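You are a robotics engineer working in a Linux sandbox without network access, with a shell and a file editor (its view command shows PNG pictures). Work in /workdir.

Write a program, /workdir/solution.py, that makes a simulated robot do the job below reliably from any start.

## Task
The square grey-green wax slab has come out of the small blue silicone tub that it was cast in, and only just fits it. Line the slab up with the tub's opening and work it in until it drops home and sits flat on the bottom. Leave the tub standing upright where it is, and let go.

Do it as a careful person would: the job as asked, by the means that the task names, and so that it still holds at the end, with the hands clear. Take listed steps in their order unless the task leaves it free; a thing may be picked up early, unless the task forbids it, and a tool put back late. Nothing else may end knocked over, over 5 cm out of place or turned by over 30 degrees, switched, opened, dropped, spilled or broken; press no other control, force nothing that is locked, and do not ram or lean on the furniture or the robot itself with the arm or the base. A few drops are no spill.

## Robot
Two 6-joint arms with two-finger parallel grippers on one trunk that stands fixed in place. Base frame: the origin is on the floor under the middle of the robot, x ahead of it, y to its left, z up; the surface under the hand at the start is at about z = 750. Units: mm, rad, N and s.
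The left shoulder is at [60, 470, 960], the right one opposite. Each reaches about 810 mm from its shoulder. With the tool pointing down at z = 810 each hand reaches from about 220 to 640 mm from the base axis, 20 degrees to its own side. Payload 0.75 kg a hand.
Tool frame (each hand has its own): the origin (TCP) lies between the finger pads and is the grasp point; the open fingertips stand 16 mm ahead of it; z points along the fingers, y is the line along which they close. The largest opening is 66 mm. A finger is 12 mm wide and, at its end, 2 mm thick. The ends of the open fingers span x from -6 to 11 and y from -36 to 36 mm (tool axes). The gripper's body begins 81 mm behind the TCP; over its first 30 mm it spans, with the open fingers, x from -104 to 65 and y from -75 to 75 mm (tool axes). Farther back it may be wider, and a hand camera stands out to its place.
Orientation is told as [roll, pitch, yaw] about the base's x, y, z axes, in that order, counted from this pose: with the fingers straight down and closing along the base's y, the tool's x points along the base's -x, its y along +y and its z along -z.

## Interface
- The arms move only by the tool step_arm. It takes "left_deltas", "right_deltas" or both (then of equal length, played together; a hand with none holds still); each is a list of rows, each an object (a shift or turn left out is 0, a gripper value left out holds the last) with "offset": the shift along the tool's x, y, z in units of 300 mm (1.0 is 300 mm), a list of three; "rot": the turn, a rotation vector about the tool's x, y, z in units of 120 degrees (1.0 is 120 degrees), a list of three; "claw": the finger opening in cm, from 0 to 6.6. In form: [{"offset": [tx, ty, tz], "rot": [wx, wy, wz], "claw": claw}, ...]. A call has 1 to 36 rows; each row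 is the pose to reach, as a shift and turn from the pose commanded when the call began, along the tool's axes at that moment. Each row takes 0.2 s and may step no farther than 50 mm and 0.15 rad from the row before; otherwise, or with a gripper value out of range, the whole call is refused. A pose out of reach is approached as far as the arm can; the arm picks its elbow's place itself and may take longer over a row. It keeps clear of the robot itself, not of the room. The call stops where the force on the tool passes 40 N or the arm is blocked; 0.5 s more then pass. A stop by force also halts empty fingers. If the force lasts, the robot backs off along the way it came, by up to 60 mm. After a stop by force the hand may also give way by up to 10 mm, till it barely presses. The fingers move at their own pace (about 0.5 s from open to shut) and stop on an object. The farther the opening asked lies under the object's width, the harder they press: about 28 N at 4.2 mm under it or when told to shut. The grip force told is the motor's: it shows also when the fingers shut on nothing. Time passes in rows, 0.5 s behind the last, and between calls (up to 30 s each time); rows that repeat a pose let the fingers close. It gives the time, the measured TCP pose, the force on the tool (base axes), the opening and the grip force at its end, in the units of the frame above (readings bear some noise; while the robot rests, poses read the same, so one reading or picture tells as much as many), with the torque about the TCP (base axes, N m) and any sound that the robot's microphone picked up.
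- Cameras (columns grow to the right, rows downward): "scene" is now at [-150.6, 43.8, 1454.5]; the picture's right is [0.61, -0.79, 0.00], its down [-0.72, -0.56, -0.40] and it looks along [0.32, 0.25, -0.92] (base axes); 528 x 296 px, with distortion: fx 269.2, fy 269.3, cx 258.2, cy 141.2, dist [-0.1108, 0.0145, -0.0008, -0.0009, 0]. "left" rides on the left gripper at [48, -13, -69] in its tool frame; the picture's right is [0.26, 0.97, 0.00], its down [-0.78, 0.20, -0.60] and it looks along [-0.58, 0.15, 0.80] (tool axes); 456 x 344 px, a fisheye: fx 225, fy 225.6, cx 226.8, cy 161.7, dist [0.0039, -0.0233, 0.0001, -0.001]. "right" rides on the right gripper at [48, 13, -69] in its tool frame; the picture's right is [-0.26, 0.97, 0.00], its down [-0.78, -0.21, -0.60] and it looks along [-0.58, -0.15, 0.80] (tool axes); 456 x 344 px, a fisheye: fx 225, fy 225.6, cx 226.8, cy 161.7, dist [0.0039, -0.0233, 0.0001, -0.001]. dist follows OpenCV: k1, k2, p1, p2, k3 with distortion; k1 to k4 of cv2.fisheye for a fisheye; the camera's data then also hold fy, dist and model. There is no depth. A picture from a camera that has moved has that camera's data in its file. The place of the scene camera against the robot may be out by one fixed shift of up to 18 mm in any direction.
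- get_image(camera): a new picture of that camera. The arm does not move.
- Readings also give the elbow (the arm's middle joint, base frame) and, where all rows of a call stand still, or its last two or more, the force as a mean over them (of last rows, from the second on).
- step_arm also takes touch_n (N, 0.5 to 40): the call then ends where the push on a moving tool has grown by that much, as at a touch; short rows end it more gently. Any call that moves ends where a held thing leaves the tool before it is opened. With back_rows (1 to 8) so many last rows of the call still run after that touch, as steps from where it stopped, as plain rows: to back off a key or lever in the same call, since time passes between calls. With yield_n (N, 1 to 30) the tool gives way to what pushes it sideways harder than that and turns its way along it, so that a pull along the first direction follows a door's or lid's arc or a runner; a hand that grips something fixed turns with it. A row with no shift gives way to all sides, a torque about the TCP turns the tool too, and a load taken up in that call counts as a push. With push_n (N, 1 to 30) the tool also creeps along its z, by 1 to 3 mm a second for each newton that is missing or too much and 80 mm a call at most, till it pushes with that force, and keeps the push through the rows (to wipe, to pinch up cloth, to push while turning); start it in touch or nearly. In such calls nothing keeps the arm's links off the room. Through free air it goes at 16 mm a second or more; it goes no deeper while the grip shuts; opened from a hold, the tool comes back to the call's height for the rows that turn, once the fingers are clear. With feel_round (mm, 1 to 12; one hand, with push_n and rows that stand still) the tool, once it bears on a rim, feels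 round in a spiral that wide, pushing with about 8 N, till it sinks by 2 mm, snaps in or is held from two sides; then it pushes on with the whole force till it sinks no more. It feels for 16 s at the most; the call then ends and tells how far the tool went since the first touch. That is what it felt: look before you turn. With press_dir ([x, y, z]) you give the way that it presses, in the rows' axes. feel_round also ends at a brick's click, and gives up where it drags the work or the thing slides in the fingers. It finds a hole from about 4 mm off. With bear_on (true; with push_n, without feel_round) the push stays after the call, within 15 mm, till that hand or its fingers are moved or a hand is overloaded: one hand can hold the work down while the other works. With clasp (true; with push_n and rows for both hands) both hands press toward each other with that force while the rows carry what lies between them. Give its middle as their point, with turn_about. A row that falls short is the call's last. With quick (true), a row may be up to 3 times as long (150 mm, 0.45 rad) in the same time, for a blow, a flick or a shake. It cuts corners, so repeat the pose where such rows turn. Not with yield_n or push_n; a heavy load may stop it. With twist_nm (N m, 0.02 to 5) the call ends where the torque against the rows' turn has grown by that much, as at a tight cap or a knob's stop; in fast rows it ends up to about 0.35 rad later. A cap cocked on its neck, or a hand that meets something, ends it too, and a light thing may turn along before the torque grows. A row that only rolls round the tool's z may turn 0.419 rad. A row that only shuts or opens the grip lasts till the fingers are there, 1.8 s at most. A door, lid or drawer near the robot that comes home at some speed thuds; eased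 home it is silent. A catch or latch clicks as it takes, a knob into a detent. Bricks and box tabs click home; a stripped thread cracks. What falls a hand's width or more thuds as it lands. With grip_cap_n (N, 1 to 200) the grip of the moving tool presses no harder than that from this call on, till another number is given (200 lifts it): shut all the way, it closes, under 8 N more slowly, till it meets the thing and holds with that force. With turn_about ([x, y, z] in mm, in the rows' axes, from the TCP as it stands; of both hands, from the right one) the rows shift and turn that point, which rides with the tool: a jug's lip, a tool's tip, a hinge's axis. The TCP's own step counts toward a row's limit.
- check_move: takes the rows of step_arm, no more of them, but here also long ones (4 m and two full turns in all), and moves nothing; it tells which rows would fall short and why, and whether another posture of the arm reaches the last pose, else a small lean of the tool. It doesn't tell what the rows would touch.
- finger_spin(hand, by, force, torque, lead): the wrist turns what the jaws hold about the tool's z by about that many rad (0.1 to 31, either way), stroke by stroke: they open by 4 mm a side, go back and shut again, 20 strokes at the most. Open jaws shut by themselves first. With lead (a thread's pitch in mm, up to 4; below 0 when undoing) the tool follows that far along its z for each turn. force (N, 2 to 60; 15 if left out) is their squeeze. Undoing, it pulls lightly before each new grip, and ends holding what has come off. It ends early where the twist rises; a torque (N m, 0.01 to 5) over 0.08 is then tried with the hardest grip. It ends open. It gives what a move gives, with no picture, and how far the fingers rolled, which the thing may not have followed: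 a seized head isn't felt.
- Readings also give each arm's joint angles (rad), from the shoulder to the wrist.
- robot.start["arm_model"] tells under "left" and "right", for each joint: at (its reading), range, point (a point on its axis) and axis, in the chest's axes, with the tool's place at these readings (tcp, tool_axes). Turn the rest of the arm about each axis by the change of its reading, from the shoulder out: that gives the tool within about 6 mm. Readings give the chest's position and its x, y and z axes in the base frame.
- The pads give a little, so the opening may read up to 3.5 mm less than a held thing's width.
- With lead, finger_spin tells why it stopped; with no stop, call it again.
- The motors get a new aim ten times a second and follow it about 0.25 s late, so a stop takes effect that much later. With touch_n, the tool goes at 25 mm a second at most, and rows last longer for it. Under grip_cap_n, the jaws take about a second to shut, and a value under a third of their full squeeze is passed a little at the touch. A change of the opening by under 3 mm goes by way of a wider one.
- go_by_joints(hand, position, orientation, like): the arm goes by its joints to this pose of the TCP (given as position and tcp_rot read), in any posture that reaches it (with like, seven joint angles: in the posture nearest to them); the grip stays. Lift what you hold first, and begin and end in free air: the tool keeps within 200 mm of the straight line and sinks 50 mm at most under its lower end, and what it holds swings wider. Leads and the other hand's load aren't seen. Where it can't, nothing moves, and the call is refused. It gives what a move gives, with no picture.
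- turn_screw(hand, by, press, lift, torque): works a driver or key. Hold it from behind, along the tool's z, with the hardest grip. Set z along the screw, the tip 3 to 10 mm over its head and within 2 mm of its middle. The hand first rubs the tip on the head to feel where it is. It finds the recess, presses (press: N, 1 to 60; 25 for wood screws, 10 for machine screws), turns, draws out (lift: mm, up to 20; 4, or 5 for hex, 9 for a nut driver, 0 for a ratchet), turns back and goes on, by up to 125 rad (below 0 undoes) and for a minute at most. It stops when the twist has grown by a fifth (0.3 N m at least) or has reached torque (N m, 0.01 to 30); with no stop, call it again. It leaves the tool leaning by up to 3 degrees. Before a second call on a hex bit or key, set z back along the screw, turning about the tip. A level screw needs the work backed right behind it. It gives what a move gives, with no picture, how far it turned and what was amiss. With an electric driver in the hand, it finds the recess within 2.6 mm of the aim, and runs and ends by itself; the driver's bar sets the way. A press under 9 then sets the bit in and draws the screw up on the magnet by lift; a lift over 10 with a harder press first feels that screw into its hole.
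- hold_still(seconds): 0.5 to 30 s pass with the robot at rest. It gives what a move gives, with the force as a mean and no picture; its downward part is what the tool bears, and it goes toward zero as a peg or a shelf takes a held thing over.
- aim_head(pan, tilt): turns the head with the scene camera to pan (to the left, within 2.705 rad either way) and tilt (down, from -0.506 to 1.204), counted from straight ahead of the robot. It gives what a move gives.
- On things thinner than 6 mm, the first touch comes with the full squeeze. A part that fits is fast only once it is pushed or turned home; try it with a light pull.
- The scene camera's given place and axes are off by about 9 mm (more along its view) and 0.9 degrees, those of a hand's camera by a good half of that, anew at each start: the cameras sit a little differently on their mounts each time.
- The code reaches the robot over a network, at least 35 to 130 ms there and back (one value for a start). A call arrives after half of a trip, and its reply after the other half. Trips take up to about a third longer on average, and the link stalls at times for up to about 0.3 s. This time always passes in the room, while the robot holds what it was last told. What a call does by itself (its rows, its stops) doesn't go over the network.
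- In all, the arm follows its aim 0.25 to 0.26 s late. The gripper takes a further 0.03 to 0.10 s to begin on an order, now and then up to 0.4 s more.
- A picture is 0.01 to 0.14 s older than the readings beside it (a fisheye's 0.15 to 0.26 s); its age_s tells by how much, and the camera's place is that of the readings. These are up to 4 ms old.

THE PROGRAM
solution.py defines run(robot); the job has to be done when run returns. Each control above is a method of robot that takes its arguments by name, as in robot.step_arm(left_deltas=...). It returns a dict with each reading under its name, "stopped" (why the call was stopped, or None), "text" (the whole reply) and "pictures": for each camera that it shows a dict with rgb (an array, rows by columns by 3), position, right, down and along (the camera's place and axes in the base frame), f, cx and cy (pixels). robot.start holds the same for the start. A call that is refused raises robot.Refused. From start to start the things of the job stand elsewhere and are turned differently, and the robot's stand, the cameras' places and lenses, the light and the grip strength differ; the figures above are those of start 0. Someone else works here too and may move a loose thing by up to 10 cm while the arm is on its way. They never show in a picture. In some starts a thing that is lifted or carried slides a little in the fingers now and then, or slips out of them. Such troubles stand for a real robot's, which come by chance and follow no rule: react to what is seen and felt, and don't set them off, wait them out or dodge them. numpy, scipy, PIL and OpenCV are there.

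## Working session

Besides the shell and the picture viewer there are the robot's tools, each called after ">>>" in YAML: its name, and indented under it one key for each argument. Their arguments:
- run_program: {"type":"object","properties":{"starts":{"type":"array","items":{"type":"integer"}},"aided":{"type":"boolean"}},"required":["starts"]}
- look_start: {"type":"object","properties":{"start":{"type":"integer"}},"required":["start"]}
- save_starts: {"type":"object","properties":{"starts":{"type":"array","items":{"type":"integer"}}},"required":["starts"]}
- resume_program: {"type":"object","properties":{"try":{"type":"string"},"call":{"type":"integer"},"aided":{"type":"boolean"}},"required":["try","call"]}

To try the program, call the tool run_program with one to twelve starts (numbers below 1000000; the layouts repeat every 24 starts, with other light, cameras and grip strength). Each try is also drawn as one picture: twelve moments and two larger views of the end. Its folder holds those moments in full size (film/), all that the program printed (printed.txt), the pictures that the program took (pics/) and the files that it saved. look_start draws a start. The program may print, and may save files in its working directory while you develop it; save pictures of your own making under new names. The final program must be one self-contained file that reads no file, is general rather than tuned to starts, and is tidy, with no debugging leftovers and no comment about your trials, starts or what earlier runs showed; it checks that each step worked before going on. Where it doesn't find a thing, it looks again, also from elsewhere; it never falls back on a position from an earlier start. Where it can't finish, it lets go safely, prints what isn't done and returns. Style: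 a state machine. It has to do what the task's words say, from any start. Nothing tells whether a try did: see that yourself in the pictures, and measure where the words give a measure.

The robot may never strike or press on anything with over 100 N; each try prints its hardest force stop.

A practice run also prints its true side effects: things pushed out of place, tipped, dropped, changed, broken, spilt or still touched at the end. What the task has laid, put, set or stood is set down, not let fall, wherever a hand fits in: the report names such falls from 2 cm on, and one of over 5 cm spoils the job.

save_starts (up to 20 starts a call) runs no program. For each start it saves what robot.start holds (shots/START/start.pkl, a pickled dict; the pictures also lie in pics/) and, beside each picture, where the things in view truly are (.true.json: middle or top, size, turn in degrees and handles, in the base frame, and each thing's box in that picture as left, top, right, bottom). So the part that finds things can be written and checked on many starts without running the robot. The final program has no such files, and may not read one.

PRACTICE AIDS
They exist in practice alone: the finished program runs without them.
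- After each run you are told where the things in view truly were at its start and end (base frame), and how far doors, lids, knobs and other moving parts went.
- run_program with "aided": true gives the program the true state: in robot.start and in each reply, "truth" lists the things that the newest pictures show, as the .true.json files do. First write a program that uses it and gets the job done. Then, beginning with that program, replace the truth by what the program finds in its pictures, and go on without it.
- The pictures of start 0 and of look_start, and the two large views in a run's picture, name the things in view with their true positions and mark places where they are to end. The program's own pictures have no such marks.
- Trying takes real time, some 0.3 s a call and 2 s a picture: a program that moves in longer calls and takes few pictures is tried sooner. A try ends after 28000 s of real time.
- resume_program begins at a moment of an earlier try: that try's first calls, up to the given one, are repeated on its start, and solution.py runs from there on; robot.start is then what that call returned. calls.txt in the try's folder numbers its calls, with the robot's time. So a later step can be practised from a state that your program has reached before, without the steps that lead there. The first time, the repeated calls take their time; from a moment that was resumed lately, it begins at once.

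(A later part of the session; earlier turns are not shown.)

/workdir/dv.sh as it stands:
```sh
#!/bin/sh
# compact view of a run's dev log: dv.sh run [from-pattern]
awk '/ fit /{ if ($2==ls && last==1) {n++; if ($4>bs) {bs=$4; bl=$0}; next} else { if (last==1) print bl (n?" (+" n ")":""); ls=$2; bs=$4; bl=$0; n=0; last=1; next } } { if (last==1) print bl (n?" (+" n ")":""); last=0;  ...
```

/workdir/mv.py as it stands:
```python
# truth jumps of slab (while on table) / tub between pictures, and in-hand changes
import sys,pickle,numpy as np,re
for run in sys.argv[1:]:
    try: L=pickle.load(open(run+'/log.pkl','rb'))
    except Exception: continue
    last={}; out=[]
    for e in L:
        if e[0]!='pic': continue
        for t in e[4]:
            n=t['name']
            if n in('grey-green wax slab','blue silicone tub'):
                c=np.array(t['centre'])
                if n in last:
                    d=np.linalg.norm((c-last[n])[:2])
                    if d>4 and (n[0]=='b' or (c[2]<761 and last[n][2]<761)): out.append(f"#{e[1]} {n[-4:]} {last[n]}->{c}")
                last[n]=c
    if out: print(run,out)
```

>>> run_program:
  starts: [124,225,326,427,528,629,730,831,932,1033]
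  aided: true

```text
start 124: the program ran to its end; ended at 56 s after 31 calls; force stops 0; side effects: none; picture: runs/012_start124/film.png
truly, at the start (base frame, mm): grey-green wax slab middle [291.0, 120.0, 759.0], turned -51.0 degrees; blue tub top [235.0, 10.0, 754.0], turned -34.0 degrees; seven-cup succulent mould middle [511.0, -63.0, 836.0], turned -80.0 degrees; blue silicone tub middle [235.0, 10.0, 764.0], turned -34.0 degrees; tool case lid middle [573.0, -75.0, 815.0], turned to -0.0 degrees (shut 0.0, open 100.0); white tool case middle [573.0, -75.0, 778.0], turned -90.0 degrees; round candle glass middle [510.0, 260.0, 773.0], turned -90.0 degrees; tabbed wick middle [550.0, 315.0, 785.0], turned -90.0 degrees; pink heart mould middle [534.0, -241.0, 756.0], turned -87.0 degrees; kitchen scale middle [575.0, 125.0, 759.0], turned -90.0 degrees; brown mailer box middle [502.0, 400.0, 763.0], turned -88.0 degrees; round candle glass middle [600.0, 265.0, 773.0], turned -90.0 degrees; plain white heart tealight middle [649.0, -153.0, 764.0], turned -90.0 degrees; green wax cactus middle [628.0, -245.0, 764.0], turned -82.0 degrees; rubber stamp middle [610.0, 400.0, 789.0], turned -85.0 degrees; vanilla oil bottle middle [760.0, 60.0, 1018.0], turned 180.0 degrees
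truly, at the end (base frame, mm): grey-green wax slab middle [234.0, 11.0, 763.0], turned -125.0 degrees; blue tub top [235.0, 10.0, 754.0], turned -34.0 degrees; brown mailer box middle [502.0, 400.0, 763.0], turned -88.0 degrees; round candle glass middle [510.0, 260.0, 773.0], turned -90.0 degrees; tabbed wick middle [550.0, 315.0, 785.0], turned -90.0 degrees; flat daisy mould middle [523.0, -461.0, 755.0], turned -77.0 degrees; pink heart mould middle [534.0, -241.0, 756.0], turned -87.0 degrees; tabbed wick middle [582.0, 327.0, 785.0], turned -90.0 degrees; lime wax heart middle [626.0, -333.0, 810.0], turned 159.0 degrees; tabbed wick middle [614.0, 339.0, 785.0], turned -90.0 degrees; round candle glass middle [600.0, 265.0, 773.0], turned -90.0 degrees; rose-shaped wax succulent middle [601.0, -368.0, 759.0], turned -90.0 degrees; cactus mould middle [488.0, -588.0, 769.0], turned -90.0 degrees; rubber stamp middle [610.0, 400.0, 789.0], turned -85.0 degrees; pointed wax succulent middle [602.0, -399.0, 758.0], turned -90.0 degrees; seven-cup succulent mould middle [511.0, -63.0, 836.0], turned -80.0 degrees
truly, parts that move: tool case lid turns from 0 (shut) to 100 (open) degrees: -0 at the start, -0 to -0 on the way, -0 at the end; kitchen scale tare button slides from 0 (shut) to 2 (open) mm: -0 at the start, -0 to -0 on the way, -0 at the end
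Done: the slab sits flat on the bottom of the upright tub, and the hands are clear.

start 225: the program ran to its end; ended at 84 s after 44 calls; force stops 0; side effects: none; picture: runs/012_start225/film.png
truly, at the start (base frame, mm): grey-green wax slab middle [432.0, 164.0, 759.0], turned -114.0 degrees; blue tub top [309.0, -63.0, 754.0], turned -91.0 degrees; blue silicone tub middle [309.0, -63.0, 764.0], turned -91.0 degrees; round candle glass middle [560.0, 260.0, 773.0], turned -90.0 degrees; tabbed wick middle [600.0, 315.0, 785.0], turned -90.0 degrees; brown mailer box middle [552.0, 400.0, 763.0], turned -88.0 degrees; seven-cup succulent mould middle [561.0, -63.0, 836.0], turned -80.0 degrees; tabbed wick middle [632.0, 327.0, 785.0], turned -90.0 degrees; round candle glass middle [650.0, 265.0, 773.0], turned -90.0 degrees; tabbed wick middle [664.0, 339.0, 785.0], turned -90.0 degrees; rubber stamp middle [660.0, 400.0, 789.0], turned -85.0 degrees; kitchen scale tare button middle [539.0, 70.0, 769.0], slid to -0.0 (shut 0.0, open 2.0); tool case lid middle [623.0, -75.0, 815.0], turned to -0.0 degrees (shut 0.0, open 100.0); kitchen scale middle [625.0, 125.0, 759.0], turned -90.0 degrees; ink pad middle [600.0, 545.0, 758.0], turned -90.0 degrees; white tool case middle [623.0, -75.0, 778.0], turned -90.0 degrees
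truly, at the end (base frame, mm): grey-green wax slab middle [312.0, -62.0, 763.0], turned -91.0 degrees; blue tub top [311.0, -61.0, 754.0], turned -91.0 degrees; brown mailer box middle [552.0, 400.0, 763.0], turned -88.0 degrees; round candle glass middle [560.0, 260.0, 773.0], turned -90.0 degrees; blue silicone tub middle [311.0, -61.0, 764.0], turned -91.0 degrees; flat daisy mould middle [573.0, -461.0, 755.0], turned -77.0 degrees; pink heart mould middle [584.0, -241.0, 756.0], turned -87.0 degrees; small flower mould middle [534.0, -533.0, 756.0], turned -65.0 degrees; cactus mould middle [537.0, -588.0, 769.0], turned -90.0 degrees; seven-cup succulent mould middle [561.0, -63.0, 836.0], turned -80.0 degrees; ink pad middle [600.0, 545.0, 758.0], turned -90.0 degrees; round candle glass middle [650.0, 265.0, 773.0], turned -90.0 degrees; lime wax heart middle [676.0, -333.0, 810.0], turned 159.0 degrees; rose-shaped wax succulent middle [651.0, -368.0, 759.0], turned -90.0 degrees; rubber stamp middle [660.0, 400.0, 789.0], turned -85.0 degrees; kitchen scale tare button middle [539.0, 70.0, 769.0], slid to -0.0 (shut 0.0, open 2.0)
truly, parts that move: kitchen scale tare button slides from 0 (shut) to 2 (open) mm: -0 at the start, -0 to -0 on the way, -0 at the end; tool case lid turns from 0 (shut) to 100 (open) degrees: -0 at the start, -0 to -0 on the way, -0 at the end
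Done: the slab sits flat on the bottom of the upright tub, and the hands are clear.

start 326: the program ran to its end; ended at 62 s after 38 calls; force stops 0; side effects: none; picture: runs/012_start326/film.png
truly, at the start (base frame, mm): grey-green wax slab middle [377.0, -30.0, 759.0], turned 135.0 degrees; blue tub top [336.0, -127.0, 754.0], turned -64.0 degrees; blue silicone tub middle [336.0, -127.0, 764.0], turned -64.0 degrees; pink heart mould middle [584.0, -241.0, 756.0], turned -87.0 degrees; seven-cup succulent mould middle [561.0, -63.0, 836.0], turned -80.0 degrees; flat daisy mould middle [573.0, -461.0, 755.0], turned -77.0 degrees; lime wax heart middle [676.0, -333.0, 810.0], turned 159.0 degrees; rose-shaped wax succulent middle [651.0, -368.0, 759.0], turned -90.0 degrees; lime wax heart middle [696.0, -330.0, 808.0], turned 27.0 degrees; ochre wax heart middle [666.0, -302.0, 754.0], turned 110.0 degrees; sage wax heart middle [690.0, -382.0, 803.0], turned 99.0 degrees; pointed wax succulent middle [652.0, -399.0, 758.0], turned -90.0 degrees; small flower mould middle [534.0, -533.0, 756.0], turned -65.0 degrees; tulip glass of lime hearts middle [686.0, -339.0, 777.0], turned -39.0 degrees; green wax cactus middle [678.0, -245.0, 764.0], turned -82.0 degrees; tool case lid middle [623.0, -75.0, 815.0], turned to -0.0 degrees (shut 0.0, open 100.0)
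truly, at the end (base frame, mm): grey-green wax slab middle [335.0, -127.0, 763.0], turned 115.0 degrees; blue tub top [336.0, -127.0, 754.0], turned -64.0 degrees; blue silicone tub middle [336.0, -127.0, 764.0], turned -64.0 degrees; brown mailer box middle [552.0, 400.0, 763.0], turned -88.0 degrees; round candle glass middle [560.0, 260.0, 773.0], turned -90.0 degrees; flat daisy mould middle [573.0, -461.0, 755.0], turned -77.0 degrees; pink heart mould middle [584.0, -241.0, 756.0], turned -87.0 degrees; small flower mould middle [534.0, -533.0, 756.0], turned -65.0 degrees; cactus mould middle [537.0, -588.0, 769.0], turned -90.0 degrees; seven-cup succulent mould middle [561.0, -63.0, 836.0], turned -80.0 degrees; rose-shaped wax succulent middle [651.0, -368.0, 759.0], turned -90.0 degrees; lime wax heart middle [676.0, -333.0, 810.0], turned 159.0 degrees; ink pad middle [600.0, 545.0, 758.0], turned -90.0 degrees; pointed wax succulent middle [652.0, -399.0, 758.0], turned -90.0 degrees; round candle glass middle [650.0, 265.0, 773.0], turned -90.0 degrees; rubber stamp middle [660.0, 400.0, 789.0], turned -85.0 degrees
truly, parts that move: tool case lid turns from 0 (shut) to 100 (open) degrees: -0 at the start, -0 to -0 on the way, -0 at the end; kitchen scale tare button slides from 0 (shut) to 2 (open) mm: -0 at the start, -0 to -0 on the way, -0 at the end
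Done: the slab sits flat on the bottom of the upright tub, and the hands are clear.

start 427: the program ran to its end; ended at 68 s after 33 calls; force stops 0; side effects: none; picture: runs/012_start427/film.png
truly, at the start (base frame, mm): grey-green wax slab middle [350.0, 143.0, 759.0], turned 97.0 degrees; blue tub top [417.0, -81.0, 754.0], turned -120.0 degrees; blue silicone tub middle [417.0, -81.0, 764.0], turned -120.0 degrees; round candle glass middle [610.0, 260.0, 773.0], turned -90.0 degrees; seven-cup succulent mould middle [611.0, -63.0, 836.0], turned -80.0 degrees; tabbed wick middle [650.0, 315.0, 785.0], turned -90.0 degrees; brown mailer box middle [602.0, 400.0, 763.0], turned -88.0 degrees; kitchen scale middle [675.0, 125.0, 759.0], turned -90.0 degrees; tool case lid middle [673.0, -75.0, 815.0], turned to -0.0 degrees (shut 0.0, open 100.0); round candle glass middle [700.0, 265.0, 773.0], turned -90.0 degrees; white tool case middle [673.0, -75.0, 778.0], turned -90.0 degrees; pink heart mould middle [634.0, -241.0, 756.0], turned -87.0 degrees
truly, at the end (base frame, mm): grey-green wax slab middle [416.0, -80.0, 763.0], turned 60.0 degrees; blue tub top [417.0, -81.0, 754.0], turned -120.0 degrees; blue silicone tub middle [417.0, -81.0, 764.0], turned -120.0 degrees; brown mailer box middle [602.0, 400.0, 763.0], turned -88.0 degrees; round candle glass middle [610.0, 260.0, 773.0], turned -90.0 degrees; tabbed wick middle [650.0, 315.0, 785.0], turned -90.0 degrees; flat daisy mould middle [623.0, -461.0, 755.0], turned -77.0 degrees; small flower mould middle [585.0, -533.0, 756.0], turned -65.0 degrees; pink heart mould middle [634.0, -241.0, 756.0], turned -87.0 degrees; tabbed wick middle [682.0, 327.0, 785.0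], turned -90.0 degrees; cactus mould middle [588.0, -588.0, 769.0], turned -90.0 degrees; seven-cup succulent mould middle [611.0, -63.0, 836.0], turned -80.0 degrees; kitchen scale tare button middle [589.0, 70.0, 769.0], slid to -0.0 (shut 0.0, open 2.0); ink pad middle [650.0, 545.0, 758.0], turned -90.0 degrees; rose-shaped wax succulent middle [701.0, -368.0, 759.0], turned -90.0 degrees
truly, parts that move: tool case lid turns from 0 (shut) to 100 (open) degrees: -0 at the start, -0 to -0 on the way, -0 at the end; kitchen scale tare button slides from 0 (shut) to 2 (open) mm: -0 at the start, -0 to -0 on the way, -0 at the end
Done: the slab sits flat on the bottom of the upright tub, and the hands are clear.

start 528: the program ran to its end; ended at 63 s after 33 calls; force stops 0; side effects: none; picture: runs/012_start528/film.png
truly, at the start (base frame, mm): grey-green wax slab middle [252.0, 229.0, 759.0], turned 100.0 degrees; blue tub top [361.0, 18.0, 754.0], turned 80.0 degrees; blue silicone tub middle [361.0, 18.0, 764.0], turned 80.0 degrees; round candle glass middle [510.0, 310.0, 773.0], turned -90.0 degrees; tabbed wick middle [550.0, 365.0, 785.0], turned -90.0 degrees; seven-cup succulent mould middle [511.0, -13.0, 836.0], turned -80.0 degrees; brown mailer box middle [502.0, 450.0, 763.0], turned -88.0 degrees; tabbed wick middle [582.0, 377.0, 785.0], turned -90.0 degrees; round candle glass middle [600.0, 315.0, 773.0], turned -90.0 degrees; tabbed wick middle [614.0, 389.0, 785.0], turned -90.0 degrees; rubber stamp middle [610.0, 450.0, 789.0], turned -85.0 degrees; kitchen scale tare button middle [489.0, 120.0, 769.0], slid to -0.0 (shut 0.0, open 2.0); tool case lid middle [573.0, -25.0, 815.0], turned to -0.0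 degrees (shut 0.0, open 100.0); kitchen scale middle [575.0, 175.0, 759.0], turned -90.0 degrees; white tool case middle [573.0, -25.0, 778.0], turned -90.0 degrees; cup of lavender buds middle [780.0, 300.0, 1018.0], turned -90.0 degrees
truly, at the end (base frame, mm): grey-green wax slab middle [361.0, 17.0, 763.0], turned 80.0 degrees; blue tub top [361.0, 18.0, 754.0], turned 80.0 degrees; round candle glass middle [510.0, 310.0, 773.0], turned -90.0 degrees; brown mailer box middle [502.0, 450.0, 763.0], turned -88.0 degrees; small flower mould middle [484.0, -483.0, 756.0], turned -65.0 degrees; flat daisy mould middle [523.0, -411.0, 755.0], turned -77.0 degrees; cactus mould middle [488.0, -538.0, 769.0], turned -90.0 degrees; kitchen scale tare button middle [489.0, 120.0, 769.0], slid to -0.0 (shut 0.0, open 2.0); pink heart mould middle [534.0, -191.0, 756.0], turned -87.0 degrees; round candle glass middle [600.0, 315.0, 773.0], turned -90.0 degrees; rose-shaped wax succulent middle [601.0, -318.0, 759.0], turned -90.0 degrees; pointed wax succulent middle [602.0, -349.0, 758.0], turned -90.0 degrees; lime wax heart middle [626.0, -283.0, 810.0], turned 159.0 degrees; lime wax heart middle [632.0, -296.0, 803.0], turned 77.0 degrees; rubber stamp middle [610.0, 450.0, 789.0], turned -85.0 degrees; kitchen scale middle [575.0, 175.0, 759.0], turned -90.0 degrees
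truly, parts that move: kitchen scale tare button slides from 0 (shut) to 2 (open) mm: -0 at the start, -0 to -0 on the way, -0 at the end; tool case lid turns from 0 (shut) to 100 (open) degrees: -0 at the start, -0 to -0 on the way, -0 at the end
Done: the slab sits flat on the bottom of the upright tub, and the hands are clear.

start 629: the program ran to its end; ended at 60 s after 33 calls; force stops 0; side effects: none; picture: runs/012_start629/film.png
truly, at the start (base frame, mm): grey-green wax slab middle [369.0, 252.0, 759.0], turned -112.0 degrees; blue tub top [238.0, 39.0, 754.0], turned -154.0 degrees; blue silicone tub middle [238.0, 39.0, 764.0], turned -154.0 degrees; seven-cup succulent mould middle [511.0, -13.0, 836.0], turned -80.0 degrees; brown mailer box middle [502.0, 450.0, 763.0], turned -88.0 degrees; round candle glass middle [510.0, 310.0, 773.0], turned -90.0 degrees; tabbed wick middle [550.0, 365.0, 785.0], turned -90.0 degrees; tabbed wick middle [582.0, 377.0, 785.0], turned -90.0 degrees; tool case lid middle [573.0, -25.0, 815.0], turned to -0.0 degrees (shut 0.0, open 100.0); white tool case middle [573.0, -25.0, 778.0], turned -90.0 degrees; tabbed wick middle [614.0, 389.0, 785.0], turned -90.0 degrees; rubber stamp middle [610.0, 450.0, 789.0], turned -85.0 degrees; round candle glass middle [600.0, 315.0, 773.0], turned -90.0 degrees; ink pad middle [550.0, 595.0, 758.0], turned -90.0 degrees; pink heart mould middle [534.0, -191.0, 756.0], turned -87.0 degrees; kitchen scale middle [575.0, 175.0, 759.0], turned -90.0 degrees
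truly, at the end (base frame, mm): grey-green wax slab middle [238.0, 38.0, 763.0], turned -63.0 degrees; blue tub top [238.0, 39.0, 754.0], turned -153.0 degrees; round candle glass middle [510.0, 310.0, 773.0], turned -90.0 degrees; brown mailer box middle [502.0, 450.0, 763.0], turned -88.0 degrees; tabbed wick middle [550.0, 365.0, 785.0], turned -90.0 degrees; flat daisy mould middle [523.0, -411.0, 755.0], turned -77.0 degrees; small flower mould middle [485.0, -483.0, 756.0], turned -65.0 degrees; cactus mould middle [488.0, -538.0, 769.0], turned -90.0 degrees; tabbed wick middle [582.0, 377.0, 785.0], turned -90.0 degrees; kitchen scale tare button middle [489.0, 120.0, 769.0], slid to -0.0 (shut 0.0, open 2.0); pink heart mould middle [534.0, -191.0, 756.0], turned -87.0 degrees; round candle glass middle [600.0, 315.0, 773.0], turned -90.0 degrees; blue silicone tub middle [238.0, 39.0, 764.0], turned -153.0 degrees; rose-shaped wax succulent middle [601.0, -318.0, 759.0], turned -90.0 degrees; pointed wax succulent middle [602.0, -349.0, 758.0], turned -90.0 degrees; lime wax heart middle [626.0, -283.0, 810.0], turned 159.0 degrees
truly, parts that move: tool case lid turns from 0 (shut) to 100 (open) degrees: -0 at the start, -0 to -0 on the way, -0 at the end; kitchen scale tare button slides from 0 (shut) to 2 (open) mm: -0 at the start, -0 to -0 on the way, -0 at the end
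Done: the slab sits flat on the bottom of the upright tub, and the hands are clear.

start 730: the program ran to its end; ended at 63 s after 33 calls; force stops 0; side effects: none; picture: runs/012_start730/film.png
truly, at the start (base frame, mm): grey-green wax slab middle [302.0, 26.0, 759.0], turned 154.0 degrees; blue tub top [444.0, -192.0, 754.0], turned -1.0 degrees; blue silicone tub middle [444.0, -192.0, 764.0], turned -1.0 degrees; seven-cup succulent mould middle [561.0, -63.0, 836.0], turned -80.0 degrees; pink heart mould middle [584.0, -241.0, 756.0], turned -87.0 degrees; tool case lid middle [623.0, -75.0, 815.0], turned to -0.0 degrees (shut 0.0, open 100.0); flat daisy mould middle [573.0, -461.0, 755.0], turned -77.0 degrees; round candle glass middle [560.0, 260.0, 773.0], turned -90.0 degrees; white tool case middle [623.0, -75.0, 778.0], turned -90.0 degrees; rose-shaped wax succulent middle [651.0, -368.0, 759.0], turned -90.0 degrees; green wax cactus middle [678.0, -245.0, 764.0], turned -82.0 degrees; small flower mould middle [534.0, -533.0, 756.0], turned -65.0 degrees
truly, at the end (base frame, mm): grey-green wax slab middle [443.0, -193.0, 763.0], turned 179.0 degrees; blue tub top [444.0, -192.0, 754.0], turned -1.0 degrees; blue silicone tub middle [444.0, -192.0, 764.0], turned -1.0 degrees; brown mailer box middle [552.0, 400.0, 763.0], turned -88.0 degrees; round candle glass middle [560.0, 260.0, 773.0], turned -90.0 degrees; flat daisy mould middle [573.0, -461.0, 755.0], turned -77.0 degrees; pink heart mould middle [584.0, -241.0, 756.0], turned -87.0 degrees; small flower mould middle [534.0, -533.0, 756.0], turned -65.0 degrees; cactus mould middle [537.0, -588.0, 769.0], turned -90.0 degrees; seven-cup succulent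 mould middle [561.0, -63.0, 836.0], turned -80.0 degrees; lime wax heart middle [676.0, -333.0, 810.0], turned 159.0 degrees; rose-shaped wax succulent middle [651.0, -368.0, 759.0], turned -90.0 degrees; ink pad middle [600.0, 545.0, 758.0], turned -90.0 degrees; round candle glass middle [650.0, 265.0, 773.0], turned -90.0 degrees; pointed wax succulent middle [652.0, -399.0, 758.0], turned -90.0 degrees; rubber stamp middle [660.0, 400.0, 789.0], turned -85.0 degrees
truly, parts that move: tool case lid turns from 0 (shut) to 100 (open) degrees: -0 at the start, -0 to -0 on the way, -0 at the end; kitchen scale tare button slides from 0 (shut) to 2 (open) mm: -0 at the start, -0 to -0 on the way, -0 at the end
Done: the slab sits flat on the bottom of the upright tub, and the hands are clear.

start 831: the program ran to its end; ended at 64 s after 37 calls; force stops 0; side effects: none; picture: runs/012_start831/film.png
truly, at the start (base frame, mm): grey-green wax slab middle [364.0, 174.0, 759.0], turned -171.0 degrees; blue tub top [358.0, 55.0, 754.0], turned 3.0 degrees; blue silicone tub middle [358.0, 55.0, 764.0], turned 3.0 degrees; brown mailer box middle [602.0, 450.0, 763.0], turned -88.0 degrees; seven-cup succulent mould middle [611.0, -13.0, 836.0], turned -80.0 degrees; round candle glass middle [610.0, 310.0, 773.0], turned -90.0 degrees; tabbed wick middle [650.0, 365.0, 785.0], turned -90.0 degrees; tabbed wick middle [682.0, 377.0, 785.0], turned -90.0 degrees; tabbed wick middle [714.0, 389.0, 785.0], turned -90.0 degrees; rubber stamp middle [710.0, 450.0, 789.0], turned -85.0 degrees; round candle glass middle [700.0, 315.0, 773.0], turned -90.0 degrees; kitchen scale tare button middle [589.0, 120.0, 769.0], slid to -0.0 (shut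 0.0, open 2.0); tool case lid middle [673.0, -25.0, 815.0], turned to -0.0 degrees (shut 0.0, open 100.0); ink pad middle [650.0, 595.0, 758.0], turned -90.0 degrees; white tool case middle [673.0, -25.0, 778.0], turned -90.0 degrees; pink heart mould middle [634.0, -191.0, 756.0], turned -87.0 degrees
truly, at the end (base frame, mm): grey-green wax slab middle [358.0, 56.0, 763.0], turned -178.0 degrees; blue tub top [358.0, 55.0, 754.0], turned 3.0 degrees; blue silicone tub middle [358.0, 55.0, 764.0], turned 3.0 degrees; round candle glass middle [610.0, 310.0, 773.0], turned -90.0 degrees; brown mailer box middle [602.0, 450.0, 763.0], turned -88.0 degrees; small flower mould middle [584.0, -483.0, 756.0], turned -65.0 degrees; flat daisy mould middle [623.0, -411.0, 755.0], turned -77.0 degrees; cactus mould middle [588.0, -538.0, 769.0], turned -90.0 degrees; kitchen scale tare button middle [589.0, 120.0, 769.0], slid to -0.0 (shut 0.0, open 2.0); pink heart mould middle [634.0, -191.0, 756.0], turned -87.0 degrees; round candle glass middle [700.0, 315.0, 773.0], turned -90.0 degrees; rose-shaped wax succulent middle [701.0, -318.0, 759.0], turned -90.0 degrees; heat dial middle [628.0, -584.0, 778.0], turned to 0.0 degrees (shut 0.0, open 252.0)
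truly, parts that move: kitchen scale tare button slides from 0 (shut) to 2 (open) mm: -0 at the start, -0 to -0 on the way, -0 at the end; tool case lid turns from 0 (shut) to 100 (open) degrees: -0 at the start, -0 to -0 on the way, -0 at the end; heat dial turns from 0 (shut) to 252 (open) degrees: 0 at the start, 0 to 0 on the way, 0 at the end
Done: the slab sits flat on the bottom of the upright tub, and the hands are clear.

start 932: the program ran to its end; ended at 104 s after 58 calls; force stops 0; side effects: none; picture: runs/012_start932/film.png
truly, at the start (base frame, mm): grey-green wax slab middle [435.0, 191.0, 759.0], turned -86.0 degrees; blue tub top [388.0, -158.0, 754.0], turned 23.0 degrees; blue silicone tub middle [388.0, -158.0, 764.0], turned 23.0 degrees; seven-cup succulent mould middle [611.0, -63.0, 836.0], turned -80.0 degrees; round candle glass middle [610.0, 260.0, 773.0], turned -90.0 degrees; tool case lid middle [673.0, -75.0, 815.0], turned to -0.0 degrees (shut 0.0, open 100.0); pink heart mould middle [634.0, -241.0, 756.0], turned -87.0 degrees; white tool case middle [673.0, -75.0, 778.0], turned -90.0 degrees; tabbed wick middle [650.0, 315.0, 785.0], turned -90.0 degrees; brown mailer box middle [602.0, 400.0, 763.0], turned -88.0 degrees; kitchen scale middle [675.0, 125.0, 759.0], turned -90.0 degrees; round candle glass middle [700.0, 265.0, 773.0], turned -90.0 degrees; green wax cactus middle [728.0, -245.0, 764.0], turned -82.0 degrees; plain white heart tealight middle [749.0, -153.0, 764.0], turned -90.0 degrees; rose-shaped wax succulent middle [701.0, -368.0, 759.0], turned -90.0 degrees; tulip glass of lime hearts middle [736.0, -339.0, 777.0], turned -39.0 degrees
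truly, at the end (base frame, mm): grey-green wax slab middle [388.0, -159.0, 763.0], turned -156.0 degrees; blue tub top [388.0, -158.0, 754.0], turned 23.0 degrees; blue silicone tub middle [388.0, -158.0, 764.0], turned 23.0 degrees; brown mailer box middle [602.0, 400.0, 763.0], turned -88.0 degrees; round candle glass middle [610.0, 260.0, 773.0], turned -90.0 degrees; flat daisy mould middle [623.0, -461.0, 755.0], turned -77.0 degrees; small flower mould middle [585.0, -533.0, 756.0], turned -65.0 degrees; pink heart mould middle [634.0, -241.0, 756.0], turned -87.0 degrees; cactus mould middle [588.0, -588.0, 769.0], turned -90.0 degrees; seven-cup succulent mould middle [611.0, -63.0, 836.0], turned -80.0 degrees; kitchen scale tare button middle [589.0, 70.0, 769.0], slid to -0.0 (shut 0.0, open 2.0); ink pad middle [650.0, 545.0, 758.0], turned -90.0 degrees; rose-shaped wax succulent middle [701.0, -368.0, 759.0], turned -90.0 degrees
truly, parts that move: tool case lid turns from 0 (shut) to 100 (open) degrees: -0 at the start, -0 to -0 on the way, -0 at the end; kitchen scale tare button slides from 0 (shut) to 2 (open) mm: -0 at the start, -0 to -0 on the way, -0 at the end
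Done: the slab sits flat on the bottom of the upright tub, and the hands are clear.

start 1033: the program ran to its end; ended at 84 s after 54 calls; force stops 0; side effects: none; picture: runs/012_start1033/film.png
truly, at the start (base frame, mm): grey-green wax slab middle [350.0, 35.0, 759.0], turned -100.0 degrees; blue tub top [367.0, -132.0, 754.0], turned -110.0 degrees; blue silicone tub middle [367.0, -132.0, 764.0], turned -110.0 degrees; seven-cup succulent mould middle [561.0, -113.0, 836.0], turned -80.0 degrees; tool case lid middle [623.0, -125.0, 815.0], turned to -0.0 degrees (shut 0.0, open 100.0); pink heart mould middle [584.0, -291.0, 756.0], turned -87.0 degrees; kitchen scale tare button middle [539.0, 20.0, 769.0], slid to -0.0 (shut 0.0, open 2.0); white tool case middle [623.0, -125.0, 778.0], turned -90.0 degrees; round candle glass middle [560.0, 210.0, 773.0], turned -90.0 degrees; tabbed wick middle [600.0, 265.0, 785.0], turned -90.0 degrees; kitchen scale middle [625.0, 75.0, 759.0], turned -90.0 degrees; green wax cactus middle [678.0, -295.0, 764.0], turned -82.0 degrees; lime wax heart middle [676.0, -383.0, 810.0], turned 159.0 degrees; plain white heart tealight middle [699.0, -204.0, 764.0], turned -90.0 degrees; ochre wax heart middle [666.0, -352.0, 754.0], turned 110.0 degrees; lime wax heart middle [696.0, -380.0, 808.0], turned 27.0 degrees
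truly, at the end (base frame, mm): grey-green wax slab middle [368.0, -133.0, 763.0], turned -110.0 degrees; blue tub top [367.0, -132.0, 754.0], turned -110.0 degrees; blue silicone tub middle [367.0, -132.0, 764.0], turned -110.0 degrees; brown mailer box middle [552.0, 350.0, 763.0], turned -88.0 degrees; round candle glass middle [560.0, 210.0, 773.0], turned -90.0 degrees; pink heart mould middle [584.0, -291.0, 756.0], turned -87.0 degrees; tabbed wick middle [600.0, 265.0, 785.0], turned -90.0 degrees; seven-cup succulent mould middle [561.0, -113.0, 836.0], turned -80.0 degrees; flat daisy mould middle [573.0, -511.0, 755.0], turned -77.0 degrees; ink pad middle [600.0, 495.0, 758.0], turned -90.0 degrees; rubber stamp middle [660.0, 350.0, 789.0], turned -85.0 degrees; lime wax heart middle [676.0, -383.0, 810.0], turned 159.0 degrees; tool case lid middle [623.0, -125.0, 815.0], turned to -0.0 degrees (shut 0.0, open 100.0); rose-shaped wax succulent middle [651.0, -418.0, 759.0], turned -90.0 degrees; ochre wax heart middle [666.0, -352.0, 754.0], turned 110.0 degrees; round candle glass middle [650.0, 215.0, 773.0], turned -90.0 degrees
truly, parts that move: tool case lid turns from 0 (shut) to 100 (open) degrees: -0 at the start, -0 to -0 on the way, -0 at the end; kitchen scale tare button slides from 0 (shut) to 2 (open) mm: -0 at the start, -0 to -0 on the way, -0 at the end
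Done: the slab sits flat on the bottom of the upright tub, and the hands are clear.
```

```bash
cd /workdir; python3 sm.py runs/012_*; python3 mv.py runs/012*; ./dv.sh runs/012_start225 | sed -n '/== line_up/,$p' | grep -v "^fit\| pic " | cut -c1-140 | head -50; ./dv.sh runs/012_start1033 | grep -v "^fit\| pic " | sed -n '/== take/,/== lift/p' | cut -c1-130
```

```text
012_start1033 r8F minshare s0.88 t0.78 F31 stops0 snd0 takes6 ins5 last('1.8', '3.0') heldrange[0.3 0.4 6.7 0.2 2.6] [('-5.3', '1.4', '0.3')] 
012_start124 l-8F minshare s0.99 t0.89 F24 stops0 snd0 takes3 ins2 last('1.8', '1.0') heldrange[0.3 2.3 5.7 0.7 2.7] [('-6.2', '1.0', '0.4')] 
012_start225 l16F minshare s0.92 t0.65 F32 stops0 snd0 takes3 ins6 last('2.5', '2.3') heldrange[0.5 0.4 0.1 0.2 0.9] [('-5.5', '2.1', '0.6')] 
012_start326 r8F minshare s0.93 t0.74 F24 stops0 snd0 takes4 ins3 last('0.5', '2.4') heldrange[0.2 0.9 0.1 0.1 0.7] [('-6.3', '0.4', '0.3')] 
012_start427 l24F minshare s0.86 t0.69 F37 stops0 snd0 takes3 ins2 last('0.2', '2.5') heldrange[0.1 0.4 0.1 0.3 0.2] [('-5.5', '0.2', '2.0')] 
012_start528 l-0F minshare s0.93 t0.84 F27 stops0 snd0 takes3 ins2 last('0.5', '2.4') heldrange[0.1 0.8 0.3 0.1 0.6] [('-5.4', '0.6', '0.8')] 
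012_start629 l-8F minshare s0.88 t0.92 F18 stops0 snd0 takes3 ins2 last('0.2', '2.7') heldrange[0.1 1.1 0.3 0.7 1.6] [('-6.2', '0.7', '0.8')] 
012_start730 r-0F minshare s0.93 t0.98 F33 stops0 snd0 takes3 ins2 last('1.3', '2.0') heldrange[0.1 0.3 0.8 0.1 0.9] [('-5.5', '2.0', '3.6')] 
012_start831 l8F minshare s0.94 t0.88 F21 stops0 snd0 takes4 ins3 last('1.2', '2.4') heldrange[1.  1.6 4.  0.6 1.1] [('-5.6', '1.2', '0.3')] 
012_start932 l16T r8F minshare s0.87 t0.72 F27 stops1 snd0 takes7 ins2 last('0.7', '2.7') heldrange[3.6 1.  0.2 0.7 8.3] [('-5.6', '0.9', '0.6')] set_down
== line_up left pitch16 relay=False held [ 0.3  0.2 -7.5] yaw0.1 lean16.9
#22 t45.8 move left [305. -67. 810.] err [ 0.5  0.4 -2.6] [ 0.4 -0.1  0. ] F[-2.7, 7.4, 3.0] gap54.1
insert: 0.8 mm off, tips 11.4, turned 0.0, leaning 0.4
== work_in left pitch16 relay=False held [ 0.4  0.1 -7.5] yaw0.0 lean16.9
#24 t49.5 move left [305. -67. 802.] err [ 0.3  0.2 -0.6] [ 0.1 -0.  -0.1] F[-0.9, 1.0, 4.0] gap54.1
#26 sink 3.3 went [ 0.1 -0.1 -3.2] in 2 gap54.1 sq23.0
insert: 2.4 mm off, tips 4.8, turned 0.3, leaning 0.3
#28 sink 2.5 went [-0.4  0.4 -4.2] in 1 gap54.1 sq22.4
insert: 5.8 mm off, tips 4.7, turned 0.3, leaning 0.4
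== line_up left pitch16 relay=False held [ 0.5  0.1 -7.6] yaw-0.1 lean16.8
#30 t58.3 move left [308. -62. 803.] err [ 0.9  0.1 -3.1] [ 0.1 -0.   0.2] F[9.6, -27.8, -6.2] gap54.1
insert: 3.8 mm off, tips 4.2, turned 0.5, leaning 0.1
#32 t61.5 move left [307. -65. 810.] err [-1.   1.1 -2.2] [0.1 0.2 0.1] F[0.2, 2.7, -8.6] gap54.1
insert: 1.6 mm off, tips 11.1, turned 0.1, leaning 0.2
== work_in left pitch16 relay=False held [ 0.4  0.1 -7.5] yaw0.1 lean16.8
#34 t64.6 move left [307. -65. 803.] err [ 0.7 -1.1  4. ] [-0.3 -0.  -0.1] F[-8.4, 20.7, 2.9] gap54.1
#36 sink 7.9 went [ 0.5 -0.9 -8.1] in 2 gap54.1 sq22.8
insert: 2.5 mm off, tips 2.3, turned 0.7, leaning 0.4
== release left pitch16 relay=False held [ 0.4  0.1 -7.5] yaw0.1 lean16.8
#39 t72.7 move left [308. -67. 823.] err [ 0.   1.3 -2.4] [ 0.2 -0.   0.2] F[-0.1, 4.1, -7.7] gap59.8
== inspect left pitch16 relay=False
#41 t76.2 move left [289. -64. 849.] err [-1.3 -0.2 -0.7] [ 0.3 -0.2 -0.2] F[7.9, -22.6, -5.2] gap65.9
inspect: depth -5.5 off 2.1 lean 0.6 turned 0.2
== finish left pitch16 relay=False
#43 t78.4 move left [277. -65. 884.] err [-1.2 -0.7  0.8] [-0.2  0.  -0.2] F[0.0, 4.4, -8.8] gap65.9
#44 t83.6 move left [300. 338. 950.] err [-1.  -2.   7.7] [-1.4 -1.6  0.2] F[11.9, -7.5, -0.4] gap65.9
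>> Done: the slab sits flat on the bottom of the upright tub, and the hands are clear.
== take right pitch8 relay=False
#11 t23.6 move right [341.  36. 839.] err [ 1.4  0.  -0.7] [-0.1  0.2 -0.1] F[2.1, 4.1, 5.4] gap65.9
take: 65 mm short, [ 0.7 -2.1 -1.1] off, turned -0.5
#13 t25.8 move right [348.  37. 799.] err [ 0.6 -1.4 -3. ] [-0.4  0.2  0.1] F[-7.2, -12.6, 3.9] gap65.9
take: 24 mm short, [ 0.6 -2.2 -4. ] off, turned 0.1
#15 t27.8 move right [351.  37. 779.] err [0.5 1.7 2.7] [ 0.1 -0.3  0.2] F[-8.8, -17.0, 5.2] gap65.9
#17 sink 5.7 went [ 1.2  0.5 -6.6] in 2 gap65.9 sq0.1
take: 0 mm short, [ 1.4  2.2 -1.8] off, turned -0.2
#19 t31.8 move right [351.  37. 780.] err [-0.  -1.8 -5.4] [-0.5  0.1  0.1] F[14.3, 26.6, -8.5] gap65.9
#19 sink -2.4 went [0. 0. 0.] in 0 gap65.9 sq0.0
take: 0 mm short, [-0.4 -1.7 -2.1] off, turned 0.2
#21 t33.5 move right [351.  37. 780.] err [-1.3  0.4  0.6] [-0.1  0.1  0.7] F[-0.4, -3.1, -8.1] gap65.9
#24 sink 3.6 went [1.  2.6 0.8] in 3 gap65.9 sq0.0
take: 0 mm short, [-1.2  3.2  4.3] off, turned 0.8
#26 t38.7 move right [351.  37. 780.] err [1.6 0.7 2.1] [ 0.3 -0.1 -0.1] F[-3.1, -4.5, 2.2] gap65.9
#29 sink 5.1 went [ 0.4 -0.6 -5.9] in 3 gap65.9 sq0.1
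take: 0 mm short, [ 1.6  0.5 -0.6] off, turned -0.0
== lift right pitch8 relay=False held [-1.2 -0.5 -6.3] yaw0.1 lean8.1
```

```bash
cd /workdir; ./dv.sh runs/012_start225 | sed -n '/== find_tub/,/== release/p' | grep "^fit\| pic " | cut -c1-140; cat ov.py; ./dv.sh runs/012_start730 | sed -n '/== inspect/,$p' | cut -c1-140 | head
```

```text
#21 pic left slab [312.0, -61.0, 797.0] y-91.0 t1  tub [309.0, -63.0, 764.0] y-91.0 t0
fit slab share 0.99 [310.4 -64.6 807.6] yaw0.8 lean0.9
fit tub share 1.00 [307.3 -66.7 778.6] yaw0.9 lean0.2
#23 pic left slab [310.0, -63.0, 790.0] y-91.0 t1  tub [309.0, -63.0, 764.0] y-91.0 t0
fit slab share 0.96 [307.8 -66.3 800. ] yaw0.9 lean0.4
fit tub share 0.77 [307.3 -66.8 778.4] yaw0.9 lean0.7 (+21)
#27 pic left slab [309.0, -64.0, 781.0] y-91.0 t1  tub [309.0, -63.0, 764.0] y-91.0 t0
fit slab share 0.98 [307.9 -66.8 790.7] yaw1.0 lean0.3
fit tub share 0.84 [308.7 -64.5 776. ] yaw0.7 lean0.2 (+21)
#29 pic left slab [309.0, -63.0, 776.0] y-91.0 t1  tub [309.0, -63.0, 764.0] y-91.0 t0
fit slab share 0.92 [307.4 -66.3 786.6] yaw0.9 lean0.4
fit tub share 0.80 [310.8 -61.6 771.8] yaw0.6 lean0.7 (+21)
#31 pic left slab [313.0, -58.0, 783.0] y-91.0 t1  tub [311.0, -61.0, 764.0] y-91.0 t0
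fit slab share 0.98 [311.7 -61.4 792.7] yaw1.0 lean0.1
fit tub share 0.72 [309.3 -64.4 778.5] yaw0.5 lean0.2 (+21)
#33 pic left slab [310.0, -60.0, 790.0] y-91.0 t1  tub [311.0, -61.0, 764.0] y-91.0 t0
fit slab share 0.93 [308.3 -63.2 800.3] yaw0.6 lean0.2
fit tub share 0.72 [309.4 -64.4 779.1] yaw0.6 lean0.9 (+21)
#37 pic left slab [312.0, -63.0, 781.0] y-91.0 t1  tub [311.0, -61.0, 764.0] y-91.0 t0
fit slab share 0.95 [310.7 -66.4 791.4] yaw0.7 lean0.4
fit tub share 0.75 [309.2 -64.4 778.8] yaw-0.1 lean0.2 (+21)
import sys,pickle,cv2,numpy as np
exec(open('src/a_vision.py').read())
np.set_printoptions(suppress=True,linewidth=200,precision=2)
def load(run):
    L=pickle.load(open(run+'/log.pkl','rb'))
    pics={e[1]:e for e in L if e[0]=='pic'}
    fits=[e for e in L if e[0]=='fit']
    return pics,fits
def draw(view,items,crop=(100,0,360,220),sc=4):
    im=cv2.resize(view.rgb.astype(np.uint8)[...,::-1],None,fx=sc,fy=sc,interpolation=cv2.INTER_CUBIC)
    for px,col,r in items:
        for p in px: cv2.circle(im,(int((p[0]+.5)*sc*16),int((p[1]+.5)*sc*16)),int(r*16),col,-1,cv2.LINE_AA,4)
    x0,y0,x1,y1=crop
    return im[y0*sc:y1*sc,x0*sc:x1*sc].copy()
def outline(view,shape,pose):
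    return np.concatenate([view.project(pose.apply(ring_points(*r,30,15)[0])) for r in shape.rings])
if __name__=='__main__':
    pics,fits=load(sys.argv[1]); ims=[]
    for n in map(int,sys.argv[2:]):
        items=[]
        seen=set()
        for f in fits:
            if f[1]!=n or f[2] in seen: continue
            seen.add(f[2])
            view=View(pics[n][3],Pose(*f[3])); shape=SLAB if f[2]=='slab' else TUB
            pal=Palette(np.zeros((1,3))); pal.grey=f[9]
            pose=Pose(*f[7])
            items.append((outline(view,shape,Pose(*f[4])),(255,255,255),.8))
            items.append((outline(view,shape,pose),(0,255,255),1))
            for inner,ring in enumerate(shape.rings):
                pts,nr=ring_points(*ring)
                found,_,good=view.edges(pose.apply(pts),np.cross(UP,nr)@pose.rot.T,.2*nr@pose.rot.T,5,edge_rater(pal,shape,inner))
                items.append((found[good],(0,0,255),2))
            print(n,f[2],f[8],pal.grey)
        im=draw(view,items,sc=3); cv2.putText(im,str(n),(5,20),0,.7,(0,255,255),2); ims.append(im)
    while len(ims)%2: ims.append(0*ims[0])
    cv2.imwrite('m.png',np.vstack([np.hstack(ims[i:i+2]) for i in range(0,len(ims),2)]))
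== inspect right pitch-0 relay=False
#30 t56.7 move right [ 447. -187.  849.] err [-0.8  0.1 -0. ] [ 0.1  0.3 -0.3] F[17.1, 11.4, -5.7] gap66.1
#31 pic right slab [443.0, -193.0, 763.0] y179.0 t0  tub [444.0, -192.0, 764.0] y-1.0 t0
fit slab share 0.93 [ 445.3 -188.5  772.9] yaw-1.1 lean3.6
fit tub share 1.00 [ 447.1 -187.7  778.5] yaw-1.5 lean0.2
inspect: depth -5.5 off 2.0 lean 3.6 turned 0.5
== finish right pitch-0 relay=False
#32 t59.0 move right [ 446. -187.  885.] err [-0.5  0.2 -0.8] [ 0.   0.1 -0. ] F[-1.2, -1.8, -9.8] gap66.1
#33 t62.5 move right [ 300. -338.  950.] err [ 1.3 -0.2  4.7] [ 0.6 -0.8 -0.2] F[12.4, 8.5, -0.7] gap66.1
>> Done: the slab sits flat on the bottom of the upright tub, and the hands are clear.
```

```bash
cd /workdir; python3 ov.py runs/012_start225 23 27 29 31
```

```text
23 slab 0.9642857142857143 [170.4 168.1 166.5]
23 tub 0.7432432432432432 [167.91 166.32 165.69]
27 slab 0.9761904761904762 [174.78 171.87 170.24]
27 tub 0.8088235294117647 [176.72 174.74 173.89]
29 slab 0.9166666666666666 [178.96 176.05 174.37]
29 tub 0.7068965517241379 [182.39 180.33 179.36]
31 slab 0.9761904761904762 [190.64 187.72 185.97]
31 tub 0.6923076923076923 [193.69 191.99 191.16]
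```

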